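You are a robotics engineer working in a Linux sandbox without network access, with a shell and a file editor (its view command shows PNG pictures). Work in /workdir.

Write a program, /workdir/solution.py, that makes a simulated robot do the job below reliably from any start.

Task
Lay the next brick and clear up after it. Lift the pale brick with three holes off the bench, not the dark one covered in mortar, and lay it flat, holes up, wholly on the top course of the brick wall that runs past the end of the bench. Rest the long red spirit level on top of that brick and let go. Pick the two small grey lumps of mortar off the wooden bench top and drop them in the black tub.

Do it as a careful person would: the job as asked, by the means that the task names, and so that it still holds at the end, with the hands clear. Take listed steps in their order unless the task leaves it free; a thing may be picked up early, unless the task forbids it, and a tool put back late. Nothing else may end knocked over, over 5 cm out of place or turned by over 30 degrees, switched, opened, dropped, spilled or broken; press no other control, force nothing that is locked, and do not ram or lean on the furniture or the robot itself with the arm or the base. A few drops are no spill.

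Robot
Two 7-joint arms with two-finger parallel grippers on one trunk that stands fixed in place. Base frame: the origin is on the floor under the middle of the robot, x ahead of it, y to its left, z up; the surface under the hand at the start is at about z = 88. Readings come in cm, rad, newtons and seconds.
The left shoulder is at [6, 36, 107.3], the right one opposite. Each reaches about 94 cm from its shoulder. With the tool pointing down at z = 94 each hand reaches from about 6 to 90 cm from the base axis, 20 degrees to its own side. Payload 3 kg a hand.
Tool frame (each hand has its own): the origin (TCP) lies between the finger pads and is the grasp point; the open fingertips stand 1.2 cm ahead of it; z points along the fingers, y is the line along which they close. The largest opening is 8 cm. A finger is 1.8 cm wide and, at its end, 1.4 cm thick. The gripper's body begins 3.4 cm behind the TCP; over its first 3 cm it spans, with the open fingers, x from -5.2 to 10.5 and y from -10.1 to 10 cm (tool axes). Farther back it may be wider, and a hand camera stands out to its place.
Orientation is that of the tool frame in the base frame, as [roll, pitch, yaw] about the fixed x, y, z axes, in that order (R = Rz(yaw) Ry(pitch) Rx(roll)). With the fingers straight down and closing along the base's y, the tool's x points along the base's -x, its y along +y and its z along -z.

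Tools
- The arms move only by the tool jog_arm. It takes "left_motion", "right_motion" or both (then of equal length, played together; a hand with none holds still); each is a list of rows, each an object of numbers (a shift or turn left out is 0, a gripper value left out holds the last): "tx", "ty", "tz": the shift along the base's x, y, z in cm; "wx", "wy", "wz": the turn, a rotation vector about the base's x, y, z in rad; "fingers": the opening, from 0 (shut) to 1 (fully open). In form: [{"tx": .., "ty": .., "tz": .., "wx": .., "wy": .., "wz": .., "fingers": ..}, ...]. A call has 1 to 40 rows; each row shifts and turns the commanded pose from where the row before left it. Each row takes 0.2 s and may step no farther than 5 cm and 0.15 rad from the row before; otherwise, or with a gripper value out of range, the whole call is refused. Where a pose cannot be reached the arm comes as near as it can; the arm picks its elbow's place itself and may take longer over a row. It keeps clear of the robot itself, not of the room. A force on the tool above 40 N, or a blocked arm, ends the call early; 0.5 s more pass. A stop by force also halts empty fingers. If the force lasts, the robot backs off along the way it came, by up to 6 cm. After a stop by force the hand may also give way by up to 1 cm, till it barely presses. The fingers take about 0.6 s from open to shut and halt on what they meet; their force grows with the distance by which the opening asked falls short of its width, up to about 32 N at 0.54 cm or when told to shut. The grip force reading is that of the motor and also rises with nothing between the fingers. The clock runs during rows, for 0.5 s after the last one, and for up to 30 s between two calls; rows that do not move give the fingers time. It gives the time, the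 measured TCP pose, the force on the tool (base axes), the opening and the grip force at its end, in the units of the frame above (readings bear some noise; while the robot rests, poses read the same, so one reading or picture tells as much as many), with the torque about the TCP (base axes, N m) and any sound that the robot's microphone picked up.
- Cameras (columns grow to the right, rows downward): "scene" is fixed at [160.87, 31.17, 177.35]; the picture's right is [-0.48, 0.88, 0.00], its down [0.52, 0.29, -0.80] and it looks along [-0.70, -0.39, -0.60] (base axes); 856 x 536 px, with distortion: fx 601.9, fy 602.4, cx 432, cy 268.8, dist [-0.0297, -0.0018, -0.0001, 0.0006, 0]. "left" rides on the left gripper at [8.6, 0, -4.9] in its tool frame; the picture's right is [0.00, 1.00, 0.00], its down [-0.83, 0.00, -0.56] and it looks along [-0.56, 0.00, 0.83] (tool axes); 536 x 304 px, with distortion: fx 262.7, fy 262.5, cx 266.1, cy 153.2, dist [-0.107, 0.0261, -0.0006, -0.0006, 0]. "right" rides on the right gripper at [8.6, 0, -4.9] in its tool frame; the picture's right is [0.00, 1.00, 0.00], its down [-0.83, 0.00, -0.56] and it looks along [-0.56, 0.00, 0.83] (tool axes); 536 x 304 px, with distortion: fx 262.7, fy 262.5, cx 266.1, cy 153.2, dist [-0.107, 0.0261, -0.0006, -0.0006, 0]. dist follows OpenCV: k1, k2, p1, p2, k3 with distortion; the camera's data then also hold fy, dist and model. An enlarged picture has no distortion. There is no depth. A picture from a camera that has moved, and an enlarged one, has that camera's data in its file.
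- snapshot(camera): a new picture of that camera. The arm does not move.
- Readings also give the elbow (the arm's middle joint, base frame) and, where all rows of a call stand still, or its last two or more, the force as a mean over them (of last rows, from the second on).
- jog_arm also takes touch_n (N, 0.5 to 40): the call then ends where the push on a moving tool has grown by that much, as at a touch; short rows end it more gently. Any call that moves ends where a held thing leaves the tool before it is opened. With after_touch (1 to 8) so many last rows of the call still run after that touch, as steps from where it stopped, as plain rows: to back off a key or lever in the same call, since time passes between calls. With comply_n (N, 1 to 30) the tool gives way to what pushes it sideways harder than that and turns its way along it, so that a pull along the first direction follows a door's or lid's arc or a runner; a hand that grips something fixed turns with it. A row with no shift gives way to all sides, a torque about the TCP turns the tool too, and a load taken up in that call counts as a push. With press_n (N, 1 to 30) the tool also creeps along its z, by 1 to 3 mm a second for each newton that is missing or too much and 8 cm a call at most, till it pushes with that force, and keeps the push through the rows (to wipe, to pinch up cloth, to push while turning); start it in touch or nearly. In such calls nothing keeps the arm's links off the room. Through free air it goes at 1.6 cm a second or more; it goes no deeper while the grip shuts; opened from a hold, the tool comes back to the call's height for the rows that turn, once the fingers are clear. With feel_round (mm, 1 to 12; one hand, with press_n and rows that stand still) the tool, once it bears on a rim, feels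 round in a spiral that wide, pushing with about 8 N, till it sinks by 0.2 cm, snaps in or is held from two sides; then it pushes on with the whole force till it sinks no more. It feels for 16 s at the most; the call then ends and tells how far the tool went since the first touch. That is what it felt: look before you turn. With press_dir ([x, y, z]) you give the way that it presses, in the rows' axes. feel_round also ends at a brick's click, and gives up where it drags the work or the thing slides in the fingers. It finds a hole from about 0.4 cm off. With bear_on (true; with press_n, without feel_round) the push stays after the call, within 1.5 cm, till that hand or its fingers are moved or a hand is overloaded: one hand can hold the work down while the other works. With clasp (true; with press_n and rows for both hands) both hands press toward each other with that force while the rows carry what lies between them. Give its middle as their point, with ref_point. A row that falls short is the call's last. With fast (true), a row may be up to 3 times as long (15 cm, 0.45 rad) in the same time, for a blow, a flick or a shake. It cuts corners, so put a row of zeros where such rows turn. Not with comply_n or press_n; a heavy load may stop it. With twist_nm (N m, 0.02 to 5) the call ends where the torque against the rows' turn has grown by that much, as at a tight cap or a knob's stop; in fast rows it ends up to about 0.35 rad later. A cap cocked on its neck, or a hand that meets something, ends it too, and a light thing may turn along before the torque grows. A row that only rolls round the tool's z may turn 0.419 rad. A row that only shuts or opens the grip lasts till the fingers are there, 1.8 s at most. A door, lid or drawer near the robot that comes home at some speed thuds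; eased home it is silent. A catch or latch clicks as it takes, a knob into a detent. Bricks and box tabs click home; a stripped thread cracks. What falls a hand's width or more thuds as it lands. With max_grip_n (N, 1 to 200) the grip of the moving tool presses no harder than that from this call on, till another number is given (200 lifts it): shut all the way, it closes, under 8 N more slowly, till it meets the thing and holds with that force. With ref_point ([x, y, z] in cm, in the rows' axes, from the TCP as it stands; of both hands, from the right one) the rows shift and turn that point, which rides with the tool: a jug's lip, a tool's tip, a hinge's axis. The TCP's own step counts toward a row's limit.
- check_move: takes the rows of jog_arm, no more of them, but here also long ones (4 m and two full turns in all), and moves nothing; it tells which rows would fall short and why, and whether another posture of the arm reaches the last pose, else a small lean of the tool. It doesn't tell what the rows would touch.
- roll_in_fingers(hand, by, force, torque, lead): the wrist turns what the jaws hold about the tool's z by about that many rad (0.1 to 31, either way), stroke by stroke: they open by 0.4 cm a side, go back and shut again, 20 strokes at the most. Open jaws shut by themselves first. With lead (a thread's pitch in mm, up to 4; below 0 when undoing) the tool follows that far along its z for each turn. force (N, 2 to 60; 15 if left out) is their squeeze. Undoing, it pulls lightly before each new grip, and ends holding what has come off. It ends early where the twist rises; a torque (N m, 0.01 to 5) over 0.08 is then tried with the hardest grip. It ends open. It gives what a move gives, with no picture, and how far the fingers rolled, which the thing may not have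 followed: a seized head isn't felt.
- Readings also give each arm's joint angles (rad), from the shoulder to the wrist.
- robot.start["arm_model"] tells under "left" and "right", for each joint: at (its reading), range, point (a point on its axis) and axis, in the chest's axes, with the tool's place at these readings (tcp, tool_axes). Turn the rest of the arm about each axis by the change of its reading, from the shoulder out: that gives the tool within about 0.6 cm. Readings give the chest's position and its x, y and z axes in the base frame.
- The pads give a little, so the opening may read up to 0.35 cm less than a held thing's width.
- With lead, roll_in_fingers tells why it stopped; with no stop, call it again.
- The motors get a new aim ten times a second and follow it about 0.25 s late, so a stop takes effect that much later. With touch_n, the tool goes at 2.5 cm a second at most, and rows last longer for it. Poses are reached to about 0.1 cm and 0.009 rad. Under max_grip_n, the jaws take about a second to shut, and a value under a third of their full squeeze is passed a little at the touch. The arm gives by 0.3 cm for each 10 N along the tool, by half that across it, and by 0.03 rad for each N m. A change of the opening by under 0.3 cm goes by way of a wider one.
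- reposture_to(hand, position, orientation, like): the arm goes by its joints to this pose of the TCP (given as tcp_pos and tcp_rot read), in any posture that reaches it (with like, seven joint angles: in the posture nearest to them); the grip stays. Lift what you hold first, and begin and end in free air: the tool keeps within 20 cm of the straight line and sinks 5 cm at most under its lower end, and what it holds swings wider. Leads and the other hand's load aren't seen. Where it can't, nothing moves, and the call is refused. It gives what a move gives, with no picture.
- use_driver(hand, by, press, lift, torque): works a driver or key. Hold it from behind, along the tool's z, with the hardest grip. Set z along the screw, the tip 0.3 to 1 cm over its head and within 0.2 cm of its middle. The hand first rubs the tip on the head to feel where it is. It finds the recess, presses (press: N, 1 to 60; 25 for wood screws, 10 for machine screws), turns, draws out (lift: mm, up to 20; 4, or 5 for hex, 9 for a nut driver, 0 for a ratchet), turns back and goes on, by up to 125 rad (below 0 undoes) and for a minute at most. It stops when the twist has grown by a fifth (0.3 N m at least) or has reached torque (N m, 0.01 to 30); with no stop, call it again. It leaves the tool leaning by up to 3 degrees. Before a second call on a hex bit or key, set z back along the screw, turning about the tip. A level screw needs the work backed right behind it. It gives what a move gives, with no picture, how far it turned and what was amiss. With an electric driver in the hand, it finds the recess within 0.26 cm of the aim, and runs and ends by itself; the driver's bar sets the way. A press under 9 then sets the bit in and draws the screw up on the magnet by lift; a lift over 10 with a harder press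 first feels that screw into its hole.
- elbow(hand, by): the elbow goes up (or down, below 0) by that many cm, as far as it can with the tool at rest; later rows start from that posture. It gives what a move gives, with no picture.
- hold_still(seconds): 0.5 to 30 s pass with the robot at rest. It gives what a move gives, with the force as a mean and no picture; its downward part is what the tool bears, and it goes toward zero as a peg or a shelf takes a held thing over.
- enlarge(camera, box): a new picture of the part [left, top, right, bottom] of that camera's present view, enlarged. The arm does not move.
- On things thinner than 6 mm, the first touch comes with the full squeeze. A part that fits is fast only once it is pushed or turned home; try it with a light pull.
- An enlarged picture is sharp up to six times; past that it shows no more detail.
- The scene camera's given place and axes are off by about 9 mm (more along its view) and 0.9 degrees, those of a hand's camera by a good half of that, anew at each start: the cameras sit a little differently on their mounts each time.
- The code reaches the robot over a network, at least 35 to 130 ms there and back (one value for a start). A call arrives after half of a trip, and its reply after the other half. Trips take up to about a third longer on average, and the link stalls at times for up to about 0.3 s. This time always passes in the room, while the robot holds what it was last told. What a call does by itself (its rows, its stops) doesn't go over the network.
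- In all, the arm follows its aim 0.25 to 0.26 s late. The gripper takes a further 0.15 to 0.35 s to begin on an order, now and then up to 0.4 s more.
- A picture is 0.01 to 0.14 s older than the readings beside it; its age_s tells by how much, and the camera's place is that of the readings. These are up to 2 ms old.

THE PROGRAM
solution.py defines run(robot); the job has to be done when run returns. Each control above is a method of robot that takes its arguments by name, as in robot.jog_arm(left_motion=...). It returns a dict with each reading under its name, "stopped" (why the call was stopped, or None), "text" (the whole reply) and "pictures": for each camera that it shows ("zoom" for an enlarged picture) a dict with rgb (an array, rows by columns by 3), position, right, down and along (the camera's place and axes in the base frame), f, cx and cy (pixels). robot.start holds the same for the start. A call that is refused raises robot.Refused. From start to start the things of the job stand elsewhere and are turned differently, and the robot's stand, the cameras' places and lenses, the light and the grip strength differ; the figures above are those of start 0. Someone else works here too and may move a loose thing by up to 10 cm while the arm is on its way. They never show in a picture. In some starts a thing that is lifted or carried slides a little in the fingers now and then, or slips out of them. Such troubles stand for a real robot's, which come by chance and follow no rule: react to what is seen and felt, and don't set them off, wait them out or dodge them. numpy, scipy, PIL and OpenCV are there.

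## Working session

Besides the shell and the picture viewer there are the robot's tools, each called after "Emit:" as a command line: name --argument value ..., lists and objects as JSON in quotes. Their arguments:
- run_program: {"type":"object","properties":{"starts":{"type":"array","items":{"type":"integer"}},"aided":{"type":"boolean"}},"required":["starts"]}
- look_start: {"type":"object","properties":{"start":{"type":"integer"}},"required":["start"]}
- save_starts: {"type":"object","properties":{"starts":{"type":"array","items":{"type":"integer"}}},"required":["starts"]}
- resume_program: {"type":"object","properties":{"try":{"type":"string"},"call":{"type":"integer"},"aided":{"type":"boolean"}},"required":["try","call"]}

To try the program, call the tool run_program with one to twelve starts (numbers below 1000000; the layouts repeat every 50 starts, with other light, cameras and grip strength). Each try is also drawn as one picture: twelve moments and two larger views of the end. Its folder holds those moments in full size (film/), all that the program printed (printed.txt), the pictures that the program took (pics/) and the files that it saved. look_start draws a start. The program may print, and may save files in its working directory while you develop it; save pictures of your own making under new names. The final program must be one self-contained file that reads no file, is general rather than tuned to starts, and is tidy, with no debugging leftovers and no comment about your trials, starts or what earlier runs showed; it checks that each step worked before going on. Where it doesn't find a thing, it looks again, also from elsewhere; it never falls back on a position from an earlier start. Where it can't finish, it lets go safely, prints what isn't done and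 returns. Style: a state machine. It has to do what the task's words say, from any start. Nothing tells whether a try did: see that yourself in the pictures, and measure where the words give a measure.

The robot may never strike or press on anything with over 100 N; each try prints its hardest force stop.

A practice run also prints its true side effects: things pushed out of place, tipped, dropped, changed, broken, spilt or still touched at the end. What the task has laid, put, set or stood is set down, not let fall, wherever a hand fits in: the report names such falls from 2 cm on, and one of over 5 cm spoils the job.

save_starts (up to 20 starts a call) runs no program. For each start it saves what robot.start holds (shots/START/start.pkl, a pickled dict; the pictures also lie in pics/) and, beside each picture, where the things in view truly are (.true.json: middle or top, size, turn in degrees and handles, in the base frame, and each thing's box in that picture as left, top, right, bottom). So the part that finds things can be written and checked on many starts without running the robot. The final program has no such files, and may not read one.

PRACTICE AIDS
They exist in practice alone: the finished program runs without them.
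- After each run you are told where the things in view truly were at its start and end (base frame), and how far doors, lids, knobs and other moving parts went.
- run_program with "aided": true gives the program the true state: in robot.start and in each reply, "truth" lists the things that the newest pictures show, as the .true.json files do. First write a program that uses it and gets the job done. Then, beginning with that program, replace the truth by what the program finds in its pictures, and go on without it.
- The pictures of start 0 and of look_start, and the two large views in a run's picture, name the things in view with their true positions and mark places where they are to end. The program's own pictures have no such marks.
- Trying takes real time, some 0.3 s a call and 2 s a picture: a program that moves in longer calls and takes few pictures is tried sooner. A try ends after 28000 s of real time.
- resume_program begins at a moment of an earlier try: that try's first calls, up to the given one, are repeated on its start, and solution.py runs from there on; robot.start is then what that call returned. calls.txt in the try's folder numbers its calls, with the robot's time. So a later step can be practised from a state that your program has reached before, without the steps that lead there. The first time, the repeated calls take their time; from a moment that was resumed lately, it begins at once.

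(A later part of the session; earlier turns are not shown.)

```bash
cd /workdir && sed -n 850,1230p dev/main.py
```

```text
        if rise - FINGERTIP * np.cos(roll) - (opening / 2 + FINGER_THICK) * abs(np.sin(roll)) < 0.3:
            continue
        place = level.place + offset * unit(level.yaw) + rise * UP
        for heading in arm.headings(place, level.yaw, np.pi):
            pose = Pose(place, (heading, 0.0, roll))
            yield Grasp(pose, opening, -pose.axes[:, 2],
                        1.5 * abs(roll) - 0.8 * depth + 0.05 * abs(heading + 1) + 0.05 * abs(offset))


def lump_grasps(arm, lump, spot, slack):
    """A pinch with the lowest part of the fingertips just over the bench, at best across the steep sides.

    A leaning hand reaches a little past the middle, so that a lump that escapes does so into the open.
    """
    best = spot.yaw + lump.pinch + np.pi / 2
    for heading, pitch in itertools.product(arm.headings(spot.place, best, np.pi / 24),
                                            (-0.35, -0.2, -0.1, 0.0, 0.15, 0.3, 0.5, 0.7)):
        past = 0.22 * lump.radius * np.clip(pitch / 0.3, -1.0, 1.0)
        pose = Pose(spot.place + 0.15 * UP - past * unit(heading), (heading, pitch, 0.0))
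        pose = pose.shifted(-pose.axes @ (-0.9 * np.sign(pitch), 0.0, FINGERTIP))
        yield Grasp(pose, 2 * lump.radius + slack, -pose.axes[:, 2],
                    lump.askew * np.interp(abs(wrap(heading - best, np.pi)), (0.0, 0.35, 0.95), (0.0, 0.15, 1.0))
                    + min(4.0 * abs(pitch), 0.7 + abs(pitch)) + 0.05 * abs(heading - arm.bearing(spot.place)))


def rim_grasp(arm, tub, shift):
    """A pinch on the tub's rim, at the side that leads in this shift."""
    way, bearing = np.arctan2(shift[1], shift[0]), arm.bearing(tub)
    rim = tub + (TUB_RIM - 0.3) * unit(way) + (TUB_TALL - 0.8) * UP
    return Grasp(Pose(rim, (bearing + wrap(way + np.pi / 2 - bearing, np.pi), 0.0, 0.0)), 4.0, UP, 0.0)


# ---------------------------------------------------------------- arms

class Setback(Exception):
    """A step did not go as planned."""


class Missing(Setback):
    """A thing was searched for in vain."""


class Slip(Setback):
    """What was held has fallen."""


class Arm:
    """One arm with its gripper and camera."""

    def __init__(self, robot, side, home, lane, turns, sweep):
        self.robot, self.side = robot, side
        self.shoulder = LEFT_SHOULDER * (1, 1 if side == "left" else -1, 1)
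        self.home = Pose(home, np.zeros(3))
        self.lane = lane            # limits of y for looking
        self.turns = turns          # limits of the heading, from the arm's bearing
        self.sweep_poses = [Pose(row[:3], (*row[3:], 0.0)) for row in sweep]
        self.mount, self.wood = np.zeros(6), None
        self.load = None            # width of what it holds
        self.trail = []             # the way that it came with this load
        self.pose = self.home
        self.note(robot.start)

    def note(self, reply):
        position, turn, self.joints, self.width, force, torque = (
            reply[f"{self.side}_{name}"]
            for name in ("tcp_pos", "tcp_rot", "joint angles", "grip_width", "wrist_force", "wrist_torque"))
        angles = Rotation.from_matrix(Rotation.from_euler("xyz", turn).as_matrix() @ TOOL_DOWN).as_euler("ZYX")
        angles[0] = self.pose.angles[0] + wrap(angles[0] - self.pose.angles[0])
        self.pose = Pose(position, angles)
        self.force, self.torque = np.array(force), np.array(torque)

    def bearing(self, point):
        return np.arctan2(point[1] - self.shoulder[1], point[0] - self.shoulder[0])

    def headings(self, point, first, period):
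        """The headings, a period apart, that the wrist can take at this point."""
        low, high = self.bearing(point) + np.array(self.turns)
        return first + period * np.arange(np.ceil((low - first) / period), (high - first) / period)

    def is_cramped(self, pose):
        return np.linalg.norm((pose.position - WRIST_BACK * pose.axes[:, 2] - self.shoulder)[:2]) < WRIST_NEAREST

    def way_to(self, goal, height=TRAVEL_Z):
        """Poses that lead from here up to this height, across and down to the goal.

        The hand is pitched only low down and on short turns, or the wrist would lock.
        """
        far = abs(goal.angles[0] - self.pose.angles[0]) > 1.7
        way = [pose.eased(height) for pose in (self.pose, goal) if far or pose.position[2] < height]
        return [pose for pose in way if not (pose.is_near(self.pose) or pose.is_near(goal))] + [goal]

    def reaches(self, grasp, shift=0.0):
        """Whether the hand can come to this grasp from where it is, make this shift and rise again."""
        after = grasp.shifted(shift)
        way = (self.pose, *self.way_to(grasp.backed(6.0)), grasp.pose, after.pose, after.backed(4.0),
               after.backed(4.0).eased(TRAVEL_Z))
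        rows = [row for start, goal in itertools.pairwise(way) for row in start.rows_to(goal, 25.0, 0.5)]
        return "fall short" not in self.robot.check_move(**{f"{self.side}_motion": rows})["text"]

    def jog(self, rows, **limits):
        """Play the rows; gives the reason if they were stopped."""
        if self.load:
            self.trail.append(self.pose)
        for first in range(0, len(rows), 24):
            reply = self.robot.jog_arm(**{f"{self.side}_motion": rows[first:first + 24]}, **limits)
            self.note(reply)
            if self.load and (self.width < self.load / 2 or "left the tool" in (reply["stopped"] or "")):
                self.load = None
                raise Slip("the load slipped out of the fingers")
            if reply["stopped"]:
                return reply["stopped"]
        return None

    def move(self, goal, step=4.0, rest=0):
        """Go straight to the goal through free air, more gently with a load."""
        rows = self.pose.rows_to(goal, min(step, 2.0), 0.08) if self.load else self.pose.rows_to(goal, step)
        stopped = self.jog(rows + [{}] * rest)
        if stopped:
            raise Setback(f"the {self.side} arm was held up ({stopped})")

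    def settle(self, goal, within=0.06, step=2.0):
        """Move, and correct till the tool reads the goal."""
        for _ in range(5):
            self.move(goal, step)
            miss = goal.position - self.pose.position
            if np.linalg.norm(miss[:2]) < within and abs(goal.angles - self.pose.angles).max() < 0.008:
                break
        if np.linalg.norm(miss[:2]) > 0.5 or abs(miss[2]) > 1.5:
            raise Setback(f"the {self.side} arm cannot reach its goal")

    def feel(self, goal, force, step=0.3):
        """Creep toward the goal; tells whether something was touched."""
        return self.jog(self.pose.rows_to(goal, step), touch_n=force) is not None

    def travel(self, goal, height=TRAVEL_Z, rest=0):
        """Go to the goal over all that stands on the bench; by the joints, where the arm locks."""
        for pose in self.way_to(goal, height):
            self.move(pose, rest=rest if pose is goal else 0)
            if not self.load and pose.position[2] >= TRAVEL_Z and not pose.is_near(self.pose, 8.0, 0.4):
                self.reposture(pose)

    def front_posture(self, pose):
        """Rough joint angles for a pose, with the shoulder to the front and the wrist not flipped."""
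        side, bearing = np.sign(self.shoulder[1]), self.bearing(pose.position)
        _, lift, _, elbow, _, wrist, _ = self.joints
        swing = -side * bearing
        shoulder = min(0.4 * swing, 0.1) if lift < 0.2 else 0.5 * swing
        return np.array([shoulder, lift, swing - shoulder, elbow, 0.0, abs(wrist), side * (pose.angles[0] - bearing)])

    def reposture(self, pose):
        orientation = Rotation.from_matrix(pose.axes).as_euler("xyz")
        with contextlib.suppress(self.robot.Refused):       # then the present posture has to do
            reply = self.robot.reposture_to(hand=self.side, position=pose.position.tolist(),
                                            orientation=orientation.tolist(), like=self.front_posture(pose).tolist())
            self.pose = pose
            self.note(reply)

    def square_up(self):
        """Turn the shoulder to the front again, so that the elbow does not swing out to the side."""
        if abs(self.joints[0] - self.front_posture(self.pose)[0]) > 0.15 or abs(self.joints[4]) > 1.5:
            self.reposture(self.pose)

    def park(self):
        if np.linalg.norm(self.pose.position - self.home.position) > 1.0:
            self.travel(self.home)
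            self.square_up()

    def open(self, opening):
        self.load = None
        if abs(self.width - opening) > 0.2:
            self.jog([{"fingers": min(opening / FULL_OPENING, 1.0)}, {}, {}])

    def close(self, widths, squeeze=200):
        """Close on a thing whose width lies between these limits; once more if a jolt halts the fingers."""
        stopped = all(self.jog([{"fingers": 0.0}, {}, {}], max_grip_n=squeeze) for _ in range(2))
        if stopped or not widths[0] < self.width < widths[1]:
            raise Setback(f"the fingers closed to {self.width:.1f} cm")
        self.load, self.trail = self.width, []

    def put_back(self):
        """Take the load back the way it came, and lower it till it touches."""
        first, *others = self.trail or [self.pose]
        for pose in reversed(others):
            self.move(pose)
        self.feel(first.shifted(-0.5 * UP), 6.0)

    def look(self):
        picture = self.robot.snapshot(camera=self.side)["pictures"][self.side]
        fingers = [self.pose.carry(finger_points(self.width, side)) for side in (1, -1)]
        view = View(picture, fingers, self.mount)
        if self.wood is not None:
            view.refer_to(self.wood)
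        return view

    def look_from(self, poses):
        views = []
        for pose in poses:
            self.travel(pose, rest=2)
            views.append(self.look())
            self.square_up()
        return views

    def viewpoint(self, target, ahead, aside):
        """A pose that aims the camera at the target from about this far ahead of it and beside it."""
        bearing = self.bearing(target)
        eye = target + ahead * unit(bearing) + aside * unit(bearing + np.pi / 2)
        radius = np.clip(np.linalg.norm((eye - self.shoulder)[:2]), 36.0, 55.0)
        eye = self.shoulder + radius * unit(self.bearing(eye))
        eye = np.r_[eye[0], np.clip(eye[1], *self.lane), EYE_Z]
        bearing = self.bearing(eye)
        tilt = np.arctan2((target - eye) @ unit(bearing), eye[2] - target[2])
        pose = Pose(eye, (bearing, np.clip(CAMERA_TILT - tilt, 0.0, 0.65), 0.0))
        return pose.shifted(-pose.axes @ CAMERA_PLACE)


# ---------------------------------------------------------------- the job

@dataclass
class Site:
    """What stays known throughout the job."""
    bench: float
    edge: float
    wall: Wall
    wall_top: float     # with what has been put on it
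    tub: np.ndarray
    tub_home: np.ndarray

    def inset(self, points):
        """How far these points are from the bench's near edge and from its end."""
        return np.minimum(points[..., 0] - self.edge, self.wall.across(points) - WALL_TO_BENCH)


class State(Enum):
    SURVEY = auto()
    GRIP_BRICK = auto()
    LAY_BRICK = auto()
    CHECK_BRICK = auto()
    GRIP_LEVEL = auto()
    REST_LEVEL = auto()
    CHECK_LEVEL = auto()
    GRIP_LUMP = auto()
    DROP_LUMP = auto()
    CHECK_LUMP = auto()
    SLIDE_FREE = auto()
    SHIFT_TUB = auto()
    CHECK_TUB = auto()
    RETURN_TUB = auto()
    RECOVER = auto()
    FINISH = auto()


@dataclass
class Step:
    name: str
    first: State
    again: State        # where it is taken up after a setback
    thing: str = None
    setbacks: int = 0
    slides: int = 0
    tub_due: int = 0    # the count of setbacks from which the tub may be shifted
    touches: int = 0    # on the way in: each makes the next pinch narrower and lets it be higher
    doubts: int = 0     # about the pinch: every two turn the next one by a third of the half circle
    slipped: bool = False
    failed_grasps: list = field(default_factory=list)

    @property
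    def lump(self):
        return next((lump for lump in LUMPS if lump.name == self.thing), None)


class Job:
    """Each state is a method that gives the next state or raises a Setback, which leads to RECOVER."""

    def __init__(self, robot):
        self.robot = robot
        self.right = Arm(robot, "right", (49, -36, 129), (-33, 12), (-1.8, 3.35), [
            (60, -30, 122, 0.0, 0.3), (70, -28, 119, 0.0, 0.3), (68, -14, 122, -1.1, 0.2),
            (50, -12, 120, -1.0, 0.3), (48, -20, 122, 0.0, 0.55), (50, 0, 122, 0.3, 0.55),
            (66, -12, 122, 2.8, 0.1), (58, -18, 122, 1.57, 0.1)])
        self.left = Arm(robot, "left", (38, 42, 125), (-6, 50), (-3.35, 1.8), [
            (44, 14, 120, 1.0, 0.25), (46, 34, 122, 0.0, 0.5), (58, 20, 122, 0.0, 0.5),
            (44, 4, 122, -0.3, 0.5), (56, 22, 122, -2.8, 0.2), (44, 20, 120, -1.57, 0.2)])
        self.steps = [Step("look the place over", State.SURVEY, State.SURVEY),
                      Step("lay the brick on the wall", State.GRIP_BRICK, State.GRIP_BRICK, "brick"),
                      Step("rest the level on the brick", State.GRIP_LEVEL, State.GRIP_LEVEL, "level"),
                      *(Step(f"drop the {lump.name} in the tub", State.GRIP_LUMP, State.GRIP_LUMP, lump.name)
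                        for lump in LUMPS),
                      Step("leave the tub in its place", State.CHECK_TUB, State.RETURN_TUB),
                      Step("see that the level still rests", State.CHECK_LEVEL, State.GRIP_LEVEL, "level")]
        self.arm = self.right       # the one at work
        self.site = None
        self.grasp = None           # the one under way
        self.slide = None           # the shift that is to free a hemmed-in thing
        self.brick = None           # as it is laid
        self.last_seen = {}
        self.given_up = []

    def run(self):
        state = State.SURVEY
        while state is not None:
            try:
                state = getattr(self, state.name.lower())()
            except (Setback, self.robot.Refused) as setback:
                print(f"{state.name}: {setback}")
                self.step.setbacks += 3 if isinstance(setback, Missing) else 1
                if isinstance(setback, Slip):
                    self.note_slip()
                state = State.RECOVER if self.step.setbacks < MOST_SETBACKS + 4 else State.FINISH

    @property
    def step(self):
        return self.steps[0]

    def step_done(self):
        self.steps.pop(0)
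        return self.step.first if self.steps else State.FINISH

    def note_slip(self):
        """Remember where the load fell. If it fell as it was lifted, the pinch may be to blame."""
        step, place = self.step, self.arm.pose.at_height(self.site.bench).position
        at_once = np.linalg.norm((place - self.grasp.pose.position)[:2]) < 5.0
        step.slipped, step.doubts = True, step.doubts + 1 if at_once else 0
        self.last_seen[step.thing] = place

    # Looking.

    def use(self, arm):
        """Put this arm to work, with the other one out of its way."""
        (self.left if arm is self.right else self.right).park()
        self.arm = arm
        return arm

    def arm_for(self, place):
        return self.use(self.left if place[1] > LEFT_OF else self.right)

    def elsewhere(self):
        """A shift that gives other viewpoints after each setback."""
        return 3.0 * unit(2.4 * self.step.setbacks) * (self.step.setbacks > 0)

    def sweep(self, arm):
        return self.use(arm).look_from([pose.shifted(self.elsewhere()) for pose in arm.sweep_poses])

    def inspect(self, arm, place):
        """Views of a place from four sides."""
        return arm.look_from([arm.viewpoint(place + self.elsewhere(), *offset)
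                              for offset in ((-17, 0), (-5, -13), (9, 0), (-5, 13))])

    def inspect_wall(self):
        """Views of the stretch of wall that takes the brick."""
        wall = self.site.wall
        middle = wall.at_x(LAY_X) + 4.0 * unit(wall.yaw + np.pi / 2) + 20.0 * UP + self.elsewhere() / 2
        return self.use(self.right).look_from([Pose(middle + along * unit(wall.yaw), (wall.yaw - np.pi / 2, 0, 0))
                                               for along in (-13, -4, 5)])

    def follow_tub(self, views):
        """Bring the tub's place up to date; tells whether the views show it."""
        site = self.site
        tub = find_tub(views, site.bench, square(site.tub, 26.0))
        if tub is None or np.linalg.norm(tub - site.tub) > 15.0:
            return False
        site.tub = tub
        return True

    def view_tub(self):
        """Look into the tub, and follow it; gives the views that show it."""
        arm, site = self.arm, self.site
        bearing = arm.bearing(site.tub)
        over = Pose(site.tub - 3.0 * unit(bearing) + (TUB_TALL + 9.0) * UP, (bearing, 0.0, 0.0))
        arm.travel(over, height=site.bench + TUB_TALL + 3.5, rest=2)
        views = [arm.look()]
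        if not self.follow_tub(views):
            views = self.inspect(arm, site.tub)
            if not self.follow_tub(views):
                raise Missing("the tub is not to be seen")
        return views

    def find(self, name, views):
        """The brick, the level or a lump, on whichever surface it rests, or None."""
        bench, wall = self.site.bench, self.site.wall.place[2]
        if name == "brick":
            return find_brick(views, bench + BRICK[2]) or find_brick(views, wall + BRICK[2])
```

```bash
cd /workdir && sed -n 1230,1569p dev/main.py
```

```text
            return find_brick(views, bench + BRICK[2]) or find_brick(views, wall + BRICK[2])
        if name == "level":
            return find_level(views, bench) or find_level(views, wall + BRICK[2]) or find_level(views, wall)
        lump = next(lump for lump in LUMPS if lump.name == name)
        found = find_lump(views, lump, self.site)
        if found is None and self.step.setbacks > 2:        # it may lie right against something
            return find_lump(views, replace(lump, clear=0.4), self.site)
        return found

    def locate(self, name):
        """Look closely where a thing was last seen, sweeping the whole bench for it if need be.

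        Gives it with the close views.
        """
        for _ in range(3):
            place = self.last_seen.pop(name, None)
            if place is None:
                views = self.sweep(self.left) + self.sweep(self.right)
            else:
                views = self.inspect(self.arm_for(place), place)
                if abs(self.site.wall.across(place)) < BRICK[1]:
                    views += self.inspect_wall()
            thing = self.find(name, views)
            if thing is not None:
                self.last_seen[name] = thing.place
                if place is not None and np.linalg.norm(thing.place - place) < 12.0:
                    self.follow_tub(views)
                    return thing, views
            elif place is None:
                break
        raise Missing(f"the {name} is not to be seen")

    # Gripping and letting go.

    def surroundings(self, views, thing, arm):
        lumps = [self.last_seen[step.thing] for step in self.steps if step.lump and step.thing in self.last_seen]
        return Surroundings(views, self.site, thing, self.use(arm), lumps, self.step.failed_grasps)

    def hover(self, grasp, distance):
        """Stop this far short of the grasp and look."""
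        self.arm.open(grasp.opening)
        self.arm.travel(grasp.backed(distance), rest=2)
        self.grasp = grasp
        return self.arm.look()

    def set_down(self, pose, depth, force):
        """Lower the load from this pose till it is borne, and let go."""
        self.arm.settle(pose)
        if not self.arm.feel(pose.shifted(-depth * UP), force, step=0.25):
            raise Setback("the load met nothing to rest on")
        self.let_go(UP)

    def let_go(self, way_out):
        self.arm.open(self.grasp.opening)
        self.grasp = None
        if self.arm.feel(self.arm.pose.shifted(4.0 * way_out), 8.0, step=0.5):
            raise Setback("the fingers caught on their way out")

    def draw_tub(self, shift):
        """Draw the tub over the bench by its rim."""
        arm, site = self.arm, self.site
        grasp = rim_grasp(arm, site.tub, shift)
        self.hover(grasp, 4.0)
        if arm.feel(grasp.pose, 3.0):
            raise Setback("the hand met the tub")
        arm.jog([{"fingers": 0.0}, {}, {}], max_grip_n=8)
        arm.feel(grasp.pose.shifted(shift), 8.0, step=0.4)
        site.tub = site.tub + (arm.pose.position - grasp.pose.position) * (1.0, 1.0, 0.0)
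        grasp.opening = 1.5
        self.let_go(UP)

    # The states.

    def survey(self):
        views, benches = [], []
        for arm in (self.left, self.right):
            own = self.sweep(arm)
            calibration = calibrate(own)
            if calibration is None:
                raise Setback(f"the {arm.side} camera shows too little of the bench")
            arm.mount, bench = calibration
            arm.wood = wood_colour(own, bench)
            for view in own:
                view.refer_to(arm.wood)
            views += own
            benches.append(bench)
        bench = np.mean(benches)
        wall, tub = find_wall(own, bench + WALL_RISE), find_tub(views, bench)
        if wall is None or tub is None:
            raise Setback("the wall or the tub is not to be seen")
        self.site = Site(bench, bench_edge(views, bench), wall, wall.place[2], tub, tub)
        wall = find_wall(own + self.inspect_wall(), wall.place[2])
        if wall is None or wall.reach < LAY_X:
            raise Setback("too little of the top course is to be seen")
        self.site.wall = wall
        for name in ("brick", "level", *(lump.name for lump in LUMPS)):
            thing = self.find(name, views)
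            if thing is not None:
                self.last_seen[name] = thing.place
        return self.step_done()

    def grip_brick(self):
        brick, views = self.locate("brick")
        arm = self.right
        view = self.hover(self.surroundings(views, brick, arm).best_grasp(brick_grasps(arm, brick)), 6.5)
        seen = find_brick([view], brick.place[2], square(brick.place, 14.0))
        if seen is None or np.linalg.norm(seen.place - brick.place) > 1.0:
            raise Setback("the brick is not where it was")
        pose = self.grasp.pose
        pose.position[:2] = seen.place[:2]
        pose.angles[0] += wrap(seen.yaw + np.pi / 2 - pose.angles[0], np.pi)
        arm.settle(self.grasp.backed(3.6))
        if arm.feel(pose, 6.0) and arm.pose.position[2] > pose.position[2] + 0.5:
            raise Setback("the fingers did not go into the holes")
        arm.close((7.0, 7.8))
        arm.move(self.grasp.backed(3.0), step=0.6, rest=3)
        if arm.force[2] > -8.0:
            raise Setback("the brick does not hang from the fingers")
        return State.LAY_BRICK

    def lay_brick(self):
        """Turn the brick while it is over the bench, and take it across the gap side on."""
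        arm, wall = self.arm, self.site.wall
        over = Pose(wall.at_x(LAY_X) + (BRICK[2] + 1.5) * UP, (wall.yaw - np.pi / 2, self.grasp.pose.angles[1], 0))
        arm.travel(over.shifted(19.0 * unit(wall.yaw + np.pi / 2) - 5.0 * unit(wall.yaw)), height=over.position[2])
        self.set_down(over, 4.2, 14.0)
        return State.CHECK_BRICK

    def check_brick(self):
        wall = self.site.wall
        brick = find_brick(self.inspect_wall(), wall.place[2] + BRICK[2])
        if brick is None:
            raise Setback("the brick is not on the wall")
        self.last_seen["brick"] = brick.place
        overhang = abs(wall.across(brick.place)) + BRICK[0] / 2 * abs(np.sin(brick.yaw - wall.yaw))
        if overhang > 0.35 + 0.03 * self.step.setbacks:
            raise Setback(f"the brick overhangs the wall by {overhang:.1f} cm")
        self.brick, self.site.wall_top = brick, brick.place[2]
        return self.step_done()

    def grip_level(self):
        level, views = self.locate("level")
        if level.rests_on(self.brick):
            return State.CHECK_LEVEL
        arm, surroundings = self.right, self.surroundings(views, level, self.right)
        grasps, hold = list(level_grasps(arm, level)), None
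        hand, fingers = surroundings.room(max(grasps, key=surroundings.rate))
        if hand < 0.2 or (fingers < 0.0 and self.step.setbacks):
            for end in level.place + np.outer((18.0, -18.0), unit(level.yaw)):
                views += self.inspect(self.arm_for(end), end)
            surroundings = self.surroundings(views, level, arm)
            holds = level_grasps(arm, level, offsets=np.r_[-18:-3:2, 4:19:2], rolls=(0.0,))
            hold, self.slide = surroundings.best_slide(holds, grasps)
        view = self.hover(hold or surroundings.best_grasp(grasps), 6.5)
        top = level.place + level.height * UP + np.r_[-21:-3.5:0.5, 4:21.5:0.5][:, None] * unit(level.yaw)
        red, seen = view.sample(redness(view), top, slant=3.0)
        if seen.sum() < 4 or red[seen].mean() < 0.55:
            raise Setback("the level is not where it was")
        arm.settle(self.grasp.backed(4.0), within=0.15)
        arm.feel(self.grasp.pose, 4.0, step=0.4)
        if arm.pose.position[2] > self.grasp.pose.position[2] + 0.5:
            raise Setback("the hand met something on its way to the level")
        arm.close((level.width - 0.5, level.width + 2.0), squeeze=12)
        if hold:
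            arm.close((level.width - 0.5, level.width + 0.5))
            return State.SLIDE_FREE
        arm.move(self.grasp.backed(0.5), step=0.3)
        arm.close((level.width - 0.5, level.width + 0.5))
        arm.move(self.grasp.backed(3.0), step=0.6, rest=4)
        if arm.force[2] > -2.5:
            raise Setback("the level does not hang from the fingers")
        if abs(arm.torque @ arm.pose.axes[:, 1]) > 0.15:
            raise Setback("the level is not held at its middle")
        return State.REST_LEVEL

    def rest_level(self):
        arm, brick = self.arm, self.brick
        toward_bench = unit(brick.yaw + np.pi / 2)
        over = Pose(brick.place + 0.3 * toward_bench + 9.0 * UP, (brick.yaw, 0.0, 0.0))
        if self.site.wall.across(self.grasp.pose.position) > BRICK[1]:
            height = self.site.bench + TUB_TALL + 9.0
            clear = over.shifted((LEVEL_LENGTH / 2 + BRICK[1]) * toward_bench - 12.0 * unit(brick.yaw))
            upright = (arm.pose.angles[0], 0.0, 0.0)
            arm.move(Pose(arm.pose.position + 3.0 * UP, upright))
            arm.travel(Pose(clear.position, upright).at_height(height), height=height)
            arm.move(clear.at_height(height))
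            arm.move(over.shifted(12.0 * toward_bench))
        arm.travel(over, height=over.position[2])
        self.set_down(over, 8.5, 5.0)
        return State.CHECK_LEVEL

    def check_level(self):
        brick = self.brick
        level = find_level(self.inspect_wall(), brick.place[2])
        if level is None:
            raise Setback("the level is not on the brick")
        self.last_seen["level"] = level.place
        if not level.rests_on(brick):
            raise Setback("the level is off the brick's middle")
        self.site.wall_top = brick.place[2] + level.height
        return self.step_done()

    def grip_lump(self):
        step, lump = self.step, self.step.lump
        try:
            spot, views = self.locate(lump.name)
        except Missing:
            if step.slipped:
                return State.CHECK_LUMP
            raise
        spot.yaw += step.doubts // 2 * np.pi / 3
        by_tub = np.linalg.norm(spot.place - self.site.tub) < TUB_RIM + 8.0
        if by_tub and np.linalg.norm(spot.place - LEFT_SHOULDER) < 75.0:
            arm = self.use(self.left)       # its elbow has the room for a leaning hand
        else:
            arm = self.arm_for(spot.place)
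        surroundings = self.surroundings(views, spot, arm)
        grasps, hold = list(lump_grasps(arm, lump, spot, max(2.0 - 0.6 * step.touches, 0.9))), None
        best = max(grasps, key=surroundings.rate)
        hemmed_in = min(surroundings.room(best)) < 0.3 or (best.cost > 1.0 and step.setbacks > 2)
        if by_tub and hemmed_in and step.setbacks >= step.tub_due:
            return State.SHIFT_TUB
        if best.cost > 0.55 and step.slides < 3 + step.setbacks // 2:
            hold, self.slide = surroundings.best_slide(grasps, grasps)
        view = self.hover(hold or surroundings.best_grasp(grasps), 6.0)
        seen = find_lump([view], lump, self.site, square(spot.place, 8.0))
        if seen is not None:        # else it may be hidden from here, and the pinch will tell
            if np.linalg.norm(seen.place - spot.place) > 1.2:
                raise Setback(f"the {lump.name} is not where it was")
            self.grasp = self.grasp.shifted((seen.place - spot.place) / 2)
        pose = self.grasp.pose
        arm.settle(self.grasp.backed(3.0), within=0.15)
        if arm.feel(self.grasp.backed(0.25), 3.0, step=0.3):
            arm.move(arm.pose.shifted(0.25 * self.grasp.way_out))
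        if arm.pose.position[2] < pose.position[2] + 1.2:
            arm.feel(arm.pose.at_height(pose.position[2] - 0.6), 3.0, step=0.06)
        if arm.pose.position[2] > pose.position[2] + min(0.4 + 0.15 * step.touches, 0.6 * lump.height):
            step.touches += 1
            raise Setback(f"the hand met something on its way to the {lump.name}")
        arm.move(arm.pose.shifted(0.03 * UP))
        if hold:
            arm.close((lump.radius, 2.5 * lump.radius), squeeze=4)
            return State.SLIDE_FREE
        arm.close((1.5 * lump.radius, 2.5 * lump.radius), squeeze=6)
        if arm.force[2] > 3.0:
            step.doubts += 2
            raise Setback(f"the fingers ride up the sides of the {lump.name}")
        arm.close((1.5 * lump.radius, 2.5 * lump.radius), squeeze=2)        # a hard pinch would flick it if it slid
        arm.move(self.grasp.backed(3.0), step=1.0)
        return State.DROP_LUMP

    def slide_free(self):
        """Draw a thing over the bench into the open, as it gives no good hold where it lies."""
        arm, step = self.arm, self.step
        step.slides += 1
        start = arm.pose.position
        arm.feel(arm.pose.shifted(self.slide), 14.0, step=0.4)
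        self.last_seen[step.thing] = self.last_seen[step.thing] + arm.pose.position - start
        self.let_go(self.grasp.way_out)
        return step.again

    def shift_tub(self):
        """Draw the tub away from a lump that it hems in; it is returned once the lumps are in it."""
        site, step = self.site, self.step
        step.tub_due = step.setbacks + 3
        views = self.inspect(self.use(self.left), site.tub) + self.inspect(self.use(self.right), site.tub)
        if not self.follow_tub(views):
            raise Missing("the tub is not to be seen")
        surroundings = self.surroundings(views, Spot(site.tub, TUB_RIM, 0.0), self.right)
        shift = surroundings.best_tub_shift(self.last_seen[step.thing])
        if shift is not None:
            self.draw_tub(shift)
        return step.again

    def drop_lump(self):
        """Bring the lump to the tub from the front, over bare bench and not over the controls."""
        arm, site = self.arm, self.site
        if np.linalg.norm(arm.pose.position - site.tub) > TUB_RIM + 10.0:
            front = np.r_[max(site.tub[0] - TUB_RIM - 7.0, site.edge + 12.0), site.tub[1], site.bench + TUB_TALL + 3.5]
            arm.travel(Pose(front, (arm.bearing(site.tub), 0.0, 0.0)), height=front[2])
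        self.view_tub()
        aside = 1.5 * unit(np.pi * LUMPS.index(self.step.lump))
        inside = Pose(site.tub + aside + (TUB_TALL - 2.0) * UP, (arm.bearing(site.tub), 0.0, 0.0))
        arm.move(inside.shifted(5.0 * UP))
        if arm.feel(inside, 3.0, step=0.5):
            raise Setback("the hand met the tub")
        self.grasp.opening = arm.width + 1.5
        self.let_go(UP)
        return State.CHECK_LUMP

    def check_lump(self):
        lump = self.step.lump
        if not any(lump_in_tub(view, lump, self.site.tub) for view in self.view_tub()):
            if not any(lump_in_tub(view, lump, self.site.tub) for view in self.inspect(self.arm, self.site.tub)):
                raise Missing(f"the {lump.name} is not in the tub")
        return self.step_done()

    def check_tub(self):
        self.view_tub()
        if np.linalg.norm(self.site.tub_home - self.site.tub) > 3.5:
            raise Setback("the tub stands out of its place")
        return self.step_done()

    def return_tub(self):
        self.arm_for(self.site.tub)
        self.view_tub()
        self.draw_tub(self.site.tub_home - self.site.tub)
        return State.CHECK_TUB

    def recover(self):
        """Put back what is held, free the fingers and rise."""
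        arm = self.arm
        arm.note(self.robot.hold_still(seconds=0.5))
        if arm.load:
            arm.put_back()
        if self.grasp:
            self.step.failed_grasps.append(self.grasp)
            self.let_go(self.grasp.way_out)
        arm.travel(arm.pose.eased(TRAVEL_Z))
        arm.square_up()
        if self.step.setbacks < MOST_SETBACKS:
            return self.step.again
        if self.step.lump:          # the later steps do not depend on it
            self.given_up.append(self.step)
            return self.step_done()
        return State.FINISH

    def finish(self):
        for step in self.given_up + self.steps:
            print(f"Not done: {step.name}")
        for arm in (self.arm, self.left, self.right):
            try:
                if not arm.load:
                    arm.park()
            except (Setback, self.robot.Refused) as setback:
                print(f"The {arm.side} arm is not parked: {setback}")


def run(robot):
    Job(robot).run()
```

```bash
cd /workdir && ls runs | tail -8 && cat dev/lg.sh && cat dev/ed.py && cat dev/hook.py | head -150
```

```text
049_start339
049_start342
049_start344
049_start347
050_start310
050_start344
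051_start344
051_start394
#!/bin/bash
# lg.sh run [from-pattern]
sed -n "/${2:-^survey}/,\$p" /workdir/runs/$1/log.txt | sed 's/np.float64//g; s/stopped in row//; s/; the commanded.*//; s/ tub \[.*//; s/(right hand)//;s/(left hand)//; s/, /,/g; s/^ *//' | grep -v '^recover' | cut -c1-140
class Ed:
    def __init__(self, f='main.py'): self.f = f; self.s = open(f).read()
    def rep(self, a, b):
        assert self.s.count(a) == 1, (self.s.count(a), a)
        self.s = self.s.replace(a, b)
    def between(self, a, b, new):
        i = self.s.index(a); j = self.s.index(b, i)
        self.s = self.s[:i] + new + self.s[j:]
    def save(self): open(self.f, 'w').write(self.s)


# ======== development hook
import pickle, time
import builtins
_OUT = []
def print(*a): _OUT.append(' '.join(map(str, a)))
_T = {}
_LOG = []
_EL = [0, '']
def _truth(d):
    for t in d.get('truth') or []:
        _T[t['name']] = t
def _f(a): return np.round(np.asarray(a, float), 2).tolist()
_look = Arm.look
def look(self):
    snap = self.robot.snapshot
    d = snap(camera=self.side); _truth(d)
    picture = d['pictures'][self.side]
    fingers = [self.pose.carry(finger_points(self.width, side)) for side in (1, -1)]
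    _LOG.append((self.side, _STATE[0], picture, fingers, dict(_T)))
    view = View(picture, fingers, self.mount)
    if self.wood is not None: view.refer_to(self.wood)
    return view
Arm.look = look
_STATE = ['']; _TEXT = ['']
_note = Arm.note
def note(self, reply):
    _note(self, reply); _truth(reply)
    if self.side == 'right' and reply['right_elbow'][1] < _EL[0]: _EL[:] = reply['right_elbow'][1], _STATE[0], _f(self.pose.position), _f(self.joints)
    self.gf = reply[self.side + '_gripper_force']; self.clock = reply['clock']; _TEXT[0] = reply.get('text', '').replace(chr(10), ' ')
    if reply.get('stopped'): print('   stop', _f(self.pose.position), 'F', _f(self.force), 'w', self.width, reply['stopped'][:110].replace('the force on the tool changed by as much as was asked', 'TOUCH').split(';')[0])
Arm.note = note
_move = Arm.move
def move(self, goal, *a, **k):
    _move(self, goal, *a, **k)
    e = np.linalg.norm(goal.position - self.pose.position); ea = abs(goal.angles - self.pose.angles).max()
    if e > .8 or ea > .05: print('   short', self.side, _f(goal.position), _f(goal.angles), round(e, 1), round(ea, 2), _f(self.joints) if e > 5 else '')
Arm.move = move
_close = Arm.close
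def close(self, *a, **k):
    try: _close(self, *a, **k)
    finally: print('   closed', _f(self.pose.position), 'w', self.width, 'F', _f(self.force), 'gf', self.gf)
Arm.close = close
_NAMES = {'brick': 'chipped brick', 'level': 'spirit level', 'dark lump': 'damp mortar lump', 'pale lump': 'dry mortar lump'}
_locate = Job.locate
def locate(self, name):
    thing, sur = _locate(self, name); t = _T.get(_NAMES[name])
    print('   located', name, _f(thing.place), 'err', t and _f((thing.place - t['centre'])[:2]), 'tub', _f(self.site.tub[:2]), t and _f((self.site.tub - _T['mortar tub']['centre'])[:2]))
    return thing, sur
Job.locate = locate
_hover = Job.hover
_SUR = [None]
_sur = Job.surroundings
def surroundings(self, *a):
    _SUR[0] = _sur(self, *a); return _SUR[0]
Job.surroundings = surroundings
def hover(self, g, d):
    print('   grasp', self.arm.side, _f(g.pose.position), _f(g.pose.angles), 'room', _f(_SUR[0].room(g)), 'cost', round(g.cost, 2), 'rel', self.step.lump and _T and round(np.degrees(g.pose.angles[0]) - _T[_NAMES[self.step.thing]]['yaw']) % 180)
    return _hover(self, g, d)
Job.hover = hover
_reaches = Arm.reaches
def reaches(self, g, *a):
    r = _reaches(self, g, *a)
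    if not r: print('   unreached', _f(g.pose.position), _f(g.pose.angles))
    return r
Arm.reaches = reaches
_ft = Job.follow_tub
def follow_tub(self, views):
    b = self.site.tub; r = _ft(self, views)
    if np.linalg.norm(self.site.tub - b) > .5: print('   tub moved', _f(b), _f(self.site.tub), 'home', _f(self.site.tub_home), len(views))
    return r
Job.follow_tub = follow_tub
_rp = Arm.reposture
def reposture(self, pose):
    j, p = self.joints, self.pose; _rp(self, pose)
    if pose is not p or j is self.joints: print('   repost', self.side, _f(j), _f(self.joints), _f(pose.position), _f(pose.angles))
Arm.reposture = reposture
_bs = Surroundings.best_slide
def best_slide(self, *a):
    r = _bs(self, *a); print('   slide', r[1] is not None and _f(r[1])); return r
Surroundings.best_slide = best_slide
_fl = find_lump
def find_lump(views, lump, *a):
    r = _fl(views, lump, *a); t = _T.get(_NAMES[lump.name])
    if len(views) == 1 and t: print('   hover err', r and _f((r.place - t['centre'])[:2]))
    return r
def _wrap(name):
    f = getattr(Job, name)
    def g(self):
        _STATE[0] = name
        r = f(self)
        x = ''
        if name == 'survey':
            w = _T.get('brick wall top course'); x = ('bench', round(self.site.bench, 2), 'wall', _f(self.site.wall.at_x(LAY_X)), round(self.site.wall.yaw, 4), round(self.site.wall.reach), list(self.last_seen))
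        if name == 'check_brick': x = _f(self.brick.place), round(self.brick.yaw, 4), _T.get('chipped brick', {}).get('centre')
        if name == 'check_level': x = _f(self.last_seen['level']), _T.get('spirit level', {}).get('centre')
        if name in ('grip_level', 'grip_brick', 'grip_lump'): x = 'F', _f(self.arm.force), 'T', _f(self.arm.torque), 'w', self.arm.width
        print(name, 'ok', round(self.arm.clock), x)
        return r
    setattr(Job, name, g)
for _s in State: _wrap(_s.name.lower())
_DROP = eval(_DROPS)
_jog = Arm.jog
def jog(self, rows, **k):
    key = _STATE[0]
    if self.load and _DROP.get(key):
        n, frac, roll = _DROP[key][0]
        if n == 0:
            _DROP[key].pop(0); cut = max(int(len(rows) * frac), 1)
            _jog(self, rows[:cut], **k)
            if roll: _jog(self, self.pose.rows_to(Pose(self.pose.position, self.pose.angles + (0, 0, roll)), 2.))
            print('   DROPPING', _f(self.pose.position))
            self.robot.jog_arm(**{self.side + '_motion': [{'fingers': 1.0 if self.load > 7 else min((self.load + .8) / 8, 1)}, {}, {}]})
            return _jog(self, [{'fingers': 0.}, {}, {}])
        _DROP[key][0] = n - 1, frac, roll
    return _jog(self, rows, **k)
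Arm.jog = jog
_let_go = Job.let_go
def let_go(self, *a):
    if _STATE[0] == 'drop_lump' and _DROP.get('knock'):
        arm = self.arm; arm.open(self.grasp.opening); arm.open(0.); p = arm.pose; d = np.r_[_DROP['knock'].pop(0), 0.]
        arm.move(Pose(p.position - 0.6 * UP, (arm.bearing(p.position) + wrap(np.arctan2(d[1], d[0]) - arm.bearing(p.position), np.pi), 0, 0))); p = arm.pose
        arm.feel(p.shifted(d), 15.); arm.move(arm.pose.shifted(-d / np.linalg.norm(d) * 3)); self.grasp.opening = 0.
    return _let_go(self, *a)
Job.let_go = let_go
if _DROP.get('skip'):
    _sv = Job.survey
    def survey(self):
        r = _sv(self); del self.steps[:_DROP['skip']]
        w = self.site.wall; self.brick = Brick(w.at_x(LAY_X) + BRICK[2] * UP, w.yaw, 1.); self.site.wall_top = self.brick.place[2] + 5.2
        return self.step.first
    Job.survey = survey
if _DROP.get('aim'):
    _dl = Job.drop_lump
    def drop_lump(self):
        if not _DROP['aim']: return _dl(self)
        arm, site = self.arm, self.site; a = _DROP['aim'].pop(0)
        if a is None: return _dl(self)
        p = Pose(site.tub + a, (arm.bearing(site.tub), 0, 0)); arm.travel(p, height=site.bench + 13)
        arm.open(arm.width + 1); print('   DROPPED', _f(arm.pose.position)); raise Slip('test')
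    Job.drop_lump = drop_lump
if _DROP.get('cycle'):
    _dl2 = Job.drop_lump
    def drop_lump(self):
        arm = self.arm; p = arm.pose
        for sq in _DROP['cycle']:
            arm.jog([{'fingers': 0.}, {}, {}], max_grip_n=sq); ws = []
            try:
                for k in range(3):
```

```bash
cd /workdir && dev/lg.sh 051_344 | cut -c1-220 | tail -110
```

```text
sed: can't read /workdir/runs/051_344/log.txt: No such file or directory
```

```bash
cd /workdir && dev/lg.sh 051_start344 | cut -c1-220 | tail -150; ls runs/051_start344; ls runs/051_start344/film
```

```text
check_level ok 236 ([69.94,-40.43,102.97],[69.9,-40.5,105.6])
located dark lump [26.06,13.0,87.97] err [0.06,-0.0]
grasp left [26.06,13.0,89.32] [-1.8,0.0,0.0] room [7.13,17.97] cost 0.05 rel 77
hover err [0.14,0.26]
stop [25.98,13.1,89.25] F [0.1,-0.1,0.0] w 4.72  6 : TOUCH
closed [25.99,13.09,89.27] w 0.0 F [0.6,0.6,0.0] gf 3.4
GRIP_LUMP: the fingers closed to 0.0 cm
located dark lump [30.09,16.78,87.97] err [-0.11,-0.02]
grasp left [30.09,16.78,89.32] [-1.62,0.0,0.0] room [7.1,11.88] cost 0.05 rel 82
hover err [-0.08,0.28]
stop [30.07,16.98,89.23] F [0.7,0.2,0.4] w 4.67  7 : TOUCH
closed [30.09,16.99,89.3] w 2.56 F [0.1,0.1,-0.7] gf 7.2
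closed [30.09,16.99,89.3] w 2.61 F [-0.8,-0.2,-0.1] gf 3.8
stop [30.13,16.92,92.33] F [-0.6,-0.1,0.0] w 2.03  4 : the held thing left the tool
GRIP_LUMP: the load slipped out of the fingers
located dark lump [30.48,16.62,87.97] err [-0.02,0.02]
grasp left [30.48,16.62,89.32] [-1.41,0.0,0.0] room [7.13,11.28] cost 0.11 rel 87
hover err [-0.02,0.32]
stop [30.36,16.78,89.23] F [1.2,-0.1,0.3] w 4.74  7 : TOUCH
closed [30.35,16.78,89.23] w 2.65 F [0.7,1.0,0.6] gf 6.5
closed [30.35,16.78,89.23] w 2.66 F [-0.2,-0.4,-0.7] gf 3.8
grip_lump ok 358 ('F',[0.2,-1.0,-0.3],'T',[-0.01,0.02,0.03],'w',2.66)
DROPPED [51.52,26.85,95.55]
DROP_LUMP: test
located dark lump [51.61,26.72,87.97] err [-0.09,0.02]
slide [-2.49,6.01,0.0]
grasp left [51.81,26.64,89.61] [-3.5,0.7,0.0] room [1.35,1.88] cost 2.32 rel 104
hover err [-0.08,-0.03]
stop [51.05,26.83,90.76] F [-0.4,2.5,-1.1] w 4.64  7 : TOUCH
GRIP_LUMP: the hand met something on its way to the dark lump
located dark lump [51.58,26.67,87.97] err [-0.12,-0.03]
slide [-2.49,6.01,0.0]
grasp left [51.78,26.59,89.61] [-3.5,0.7,0.0] room [0.99,1.69] cost 2.32 rel 104
hover err [-0.1,0.0]
stop [51.48,26.67,90.03] F [-0.4,2.6,-1.2] w 4.03  9 : TOUCH
stop [51.36,26.64,90.16] F [0.9,1.3,-0.2] w 4.07  3 : TOUCH
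closed [51.28,26.68,90.19] w 0.0 F [0.2,0.1,0.8] gf 0.1
GRIP_LUMP: the fingers closed to 0.0 cm
located dark lump [50.56,26.49,87.97] err [-0.14,-0.01]
slide [-6.01,-2.49,0.0]
grasp left [51.04,26.33,89.6] [-3.46,0.5,0.0] room [0.71,1.51] cost 1.88 rel 108
hover err [-0.12,-0.03]
stop [50.66,26.69,90.16] F [-0.3,0.0,0.5] w 4.02  8 : TOUCH
stop [50.53,26.67,89.53] F [-0.5,0.4,-0.8] w 4.06  18 : TOUCH
closed [50.54,26.66,89.53] w 2.86 F [-0.1,0.0,0.4] gf 3.3
grip_lump ok 518 ('F',[-0.1,0.0,0.4],'T',[-0.01,0.01,-0.03],'w',2.86)
slide_free ok 527 
short left [42.71,24.66,111.0] [-3.46,0.2,0.01] 10.1 0.17 [2.74,0.19,-2.56,2.38,-2.85,-0.57,-0.34]
repost left [2.74,0.19,-2.56,2.38,-2.85,-0.57,-0.34] [0.45,-0.67,-0.14,2.64,-0.1,0.96,-3.09] [42.71,24.66,111.0] [-3.46,0.2,0.01]
located dark lump [44.61,23.78,87.97] err [-0.19,-0.12]
grasp left [44.61,23.78,89.32] [-1.1,0.0,0.0] room [1.2,3.59] cost 0.19 rel 60
hover err [-0.3,0.21]
stop [44.66,24.07,89.25] F [0.4,1.1,0.4] w 4.08  11 : TOUCH
closed [44.66,24.06,89.25] w 2.57 F [0.0,0.8,-0.5] gf 7.1
closed [44.66,24.06,89.25] w 2.61 F [-0.8,0.3,-0.2] gf 3.4
grip_lump ok 571 ('F',[0.9,0.0,0.4],'T',[0.0,0.0,-0.01],'w',2.61)
stop [42.65,11.81,100.81] F [-0.4,-1.1,0.4] w 2.13  8 : the held thing left the tool
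DROP_LUMP: the load slipped out of the fingers
located dark lump [27.98,14.61,87.97] err [0.08,-0.29]
grasp left [27.98,14.61,89.32] [0.65,0.0,0.0] room [7.13,16.53] cost 0.07 rel 157
hover err [0.16,-0.21]
stop [28.13,14.63,89.24] F [0.1,0.4,0.0] w 4.08  7 : TOUCH
closed [28.2,14.57,89.25] w 2.58 F [0.3,0.2,-0.4] gf 7.0
closed [28.2,14.56,89.24] w 2.62 F [-0.5,-1.2,-0.3] gf 3.7
grip_lump ok 626 ('F',[-0.9,0.2,0.7],'T',[0.02,-0.03,-0.01],'w',2.62)
DROPPED [51.59,26.98,95.46]
DROP_LUMP: test
located dark lump [50.01,24.79,87.97] err [0.11,-0.11]
unreached [50.2,24.71,89.61] [-3.5,0.7,0.0]
slide [-6.36,-6.36,0.0]
grasp left [50.2,24.71,89.61] [-3.5,0.7,0.0] room [0.95,-0.17] cost 1.84 rel 64
hover err [0.03,-0.01]
stop [48.83,25.3,91.27] F [0.4,1.0,0.7] w 4.11  5 : TOUCH
GRIP_LUMP: the hand met something on its way to the dark lump
located dark lump [50.02,24.86,87.97] err [0.12,-0.04]
slide [-6.01,-2.49,0.0]
grasp left [50.48,24.64,89.6] [-3.59,0.5,0.0] room [0.79,0.55] cost 1.64 rel 59
hover err [0.16,-0.17]
stop [49.12,25.22,92.45] F [-0.2,0.0,0.3] w 3.5  2 : the force on the tool passed its limit at 40 N (the readings are from after the 
GRIP_LUMP: the left arm was held up ( 2 : the force on the tool passed its limit at 40 N (the readings are from after the stop)
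located dark lump [49.99,24.84,87.97] err [0.09,-0.06]
unreached [50.18,24.74,89.61] [-3.59,0.7,0.0]
slide [-8.49,-8.49,0.0]
grasp left [50.19,24.77,89.61] [-3.46,0.7,0.0] room [1.15,-0.05] cost 2.56 rel 67
hover err [0.03,0.01]
stop [48.75,25.26,91.36] F [0.0,0.3,0.2] w 3.5  4 : TOUCH
GRIP_LUMP: the hand met something on its way to the dark lump
located dark lump [50.04,24.82,87.97] err [0.14,-0.08]
slide [-3.44,8.31,0.0]
grasp left [50.51,24.62,89.6] [-3.54,0.5,0.0] room [0.58,0.07] cost 1.51 rel 62
hover err [0.18,-0.18]
stop [49.02,25.14,92.71] F [0.4,-0.1,-1.2] w 3.53  2 : the force on the tool passed its limit at 40 N (the readings are from after the 
GRIP_LUMP: the left arm was held up ( 2 : the force on the tool passed its limit at 40 N (the readings are from after the stop)
located dark lump [49.99,24.88,87.97] err [0.09,-0.02]
slide [-6.5,0.0,0.0]
grasp left [50.45,24.66,89.6] [-3.59,0.5,0.0] room [0.85,0.65] cost 2.12 rel 59
hover err [0.13,-0.15]
stop [49.18,25.27,92.18] F [-2.9,2.3,2.8] w 3.46  3 : the force on the tool passed its limit at 40 N (the readings are from after the 
GRIP_LUMP: the hand met something on its way to the dark lump
located dark lump [50.04,24.79,87.97] err [0.14,-0.11]
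unreached [50.51,24.59,89.6] [-3.54,0.5,0.0]
slide [-3.44,8.31,0.0]
grasp left [50.51,24.59,89.6] [-3.54,0.5,0.0] room [0.35,-0.1] cost 1.51 rel 62
hover err [0.18,-0.18]
stop [49.02,25.17,92.61] F [-1.5,0.9,1.1] w 3.5  2 : the force on the tool passed its limit at 40 N (the readings are from after the 
GRIP_LUMP: the left arm was held up ( 2 : the force on the tool passed its limit at 40 N (the readings are from after the stop)
located dark lump [50.03,24.89,87.97] err [0.13,-0.01]
slide False
grasp left [50.24,24.86,89.61] [-3.28,0.7,0.0] room [0.78,0.41] cost 1.55 rel 77
hover err [0.05,-0.1]
stop [48.34,25.14,91.83] F [0.1,1.2,-0.2] w 3.52  2 : TOUCH
GRIP_LUMP: the hand met something on its way to the dark lump
located dark lump [49.98,24.84,87.97] err [0.08,-0.06]
slide [-6.5,0.0,0.0]
grasp left [50.45,24.64,89.6] [-3.54,0.5,0.0] room [0.58,0.28] cost 2.36 rel 62
hover err [0.17,-0.17]
stop [49.0,25.12,92.61] F [0.7,-0.8,-0.2] w 3.52  2 : the force on the tool passed its limit at 40 N (the readings are from after the 
GRIP_LUMP: the left arm was held up ( 2 : the force on the tool passed its limit at 40 N (the readings are from after the stop)
located dark lump [50.05,24.78,87.97] err [0.15,-0.12]
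slide [-4.0,0.0,0.0]
grasp left [50.25,24.73,89.61] [-3.41,0.7,0.0] room [1.19,0.33] cost 1.63 rel 69
hover err [0.05,-0.07]
stop [48.67,25.28,91.44] F [0.0,0.1,0.9] w 3.54  4 : TOUCH
GRIP_LUMP: the hand met something on its way to the dark lump
located dark lump [50.02,24.84,87.97] err [0.12,-0.06]
slide [-4.0,0.0,0.0]
grasp left [50.22,24.78,89.61] [-3.41,0.7,0.0] room [1.2,1.69] cost 1.63 rel 69
hover err [0.05,-0.07]
stop [48.64,25.17,91.46] F [0.0,0.1,0.2] w 3.54  4 : TOUCH
GRIP_LUMP: the hand met something on its way to the dark lump
located dark lump [50.0,24.86,87.97] err [0.1,-0.04]
slide [-9.0,0.0,0.0]
grasp left [50.0,24.86,89.32] [-0.53,0.0,0.0] room [-0.69,0.61] cost 0.77 rel 54
hover err [-0.0,0.08]
stop [50.27,24.99,94.69] F [2.2,0.5,3.4] w 3.51  2 : the force on the tool passed its limit at 58 N (the readings are from after the 
GRIP_LUMP: the left arm was held up ( 2 : the force on the tool passed its limit at 58 N (the readings are from after the stop)
located pale lump [39.9,30.69,87.97] err [-0.1,-0.11]
grasp left [39.9,30.69,89.32] [0.41,0.0,0.0] room [2.91,7.91] cost 0.03 rel 81
hover err [-0.14,-0.15]
stop [39.89,30.74,89.25] F [0.8,-0.3,0.6] w 5.82  7 : TOUCH
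closed [39.9,30.74,89.27] w 3.96 F [0.4,-0.6,-0.4] gf 6.8
closed [39.9,30.74,89.27] w 4.0 F [0.1,0.0,-0.1] gf 3.3
grip_lump ok 1181 ('F',[0.3,-0.8,-0.9],'T',[-0.03,0.01,0.0],'w',4.0)
drop_lump ok 1197 
check_lump ok 1199 
check_tub ok 1200 
check_level ok 1212 ([69.91,-40.41,102.97],[69.9,-40.5,105.6])
Not done: drop the dark lump in the tub
finish ok 1216 
elbow [-38.69,'grip_level',[35.37,-7.51,111.09],[0.43,-0.65,0.41,2.64,-0.06,0.84,-0.74]] cpu 212
calls.txt
film
film.png
log.pkl
log.txt
pics
printed.txt
solution.py
00_0s.png
01_43s.png
02_114s.png
03_145s.png
04_210s.png
05_293s.png
06_411s.png
07_571s.png
08_787s.png
09_921s.png
10_1079s.png
11_1216s.png
```

View /workdir/runs/051_start344/film/09_921s.png

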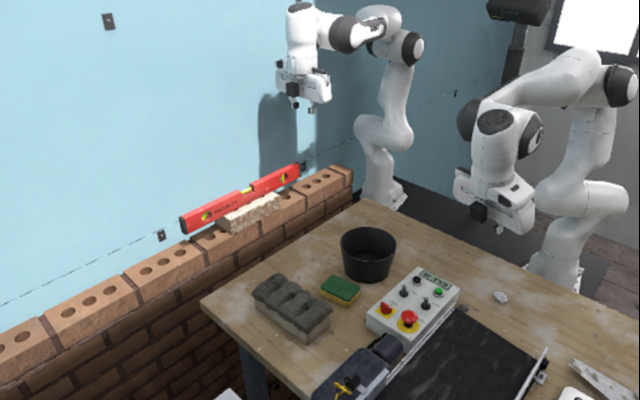

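```bash
cd /workdir && ls runs/051_start344/pics | wc -l; ls runs/051_start344/pics | sed -n '150,200p' | tr '\n' ' '; ls dev
```

```text
292
361_left.png 363_left.json 363_left.png 365_left.json 365_left.png 368_left.json 368_left.png 372_left.json 372_left.png 377_left.json 377_left.png 396_left.json 396_left.png 398_left.json 398_left.png 400_left.json 400_left.png 402_left.json 402_left.png 410_left.json 410_left.png 421_left.json 421_left.png 424_left.json 424_left.png 426_left.json 426_left.png 428_left.json 428_left.png 436_left.json 436_left.png 445_left.json 445_left.png 448_left.json 448_left.png 451_left.json 451_left.png 454_left.json 454_left.png 461_left.json 461_left.png 472_left.json 472_left.png 476_left.json 476_left.png 479_left.json 479_left.png 481_left.json 481_left.png 488_left.json 488_left.png aided1.py
cal.py
data.pkl
e1.py
ed.py
geo.py
hm.py
hook.py
lg.sh
lib0.py
lib1.py
lt2.py
lt3.py
lt4.py
lt5.py
lt6.py
lt7.py
lumptest.py
m0.png
m1.png
m42.png
m44.png
main.py
main_v1.py
main_v2.py
main_v3.py
main_v4.py
main_v5.py
main_v6.py
mk.py
mk.sh
montage.py
o1.txt
o2.txt
p1.py
p2.py
p3.py
p4.py
pr.sh
t.py
t1.py
t10.py
t10b.py
t11.py
t12.py
t13.py
t14.py
t15.py
t16.py
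t17.py
t18.py
t19.py
t2.py
t20.py
t21.py
t22.py
t23.py
t3.py
t4.py
t5.py
t6.py
t7.py
t8.py
t9.py
table.py
table.txt
views.pkl
```

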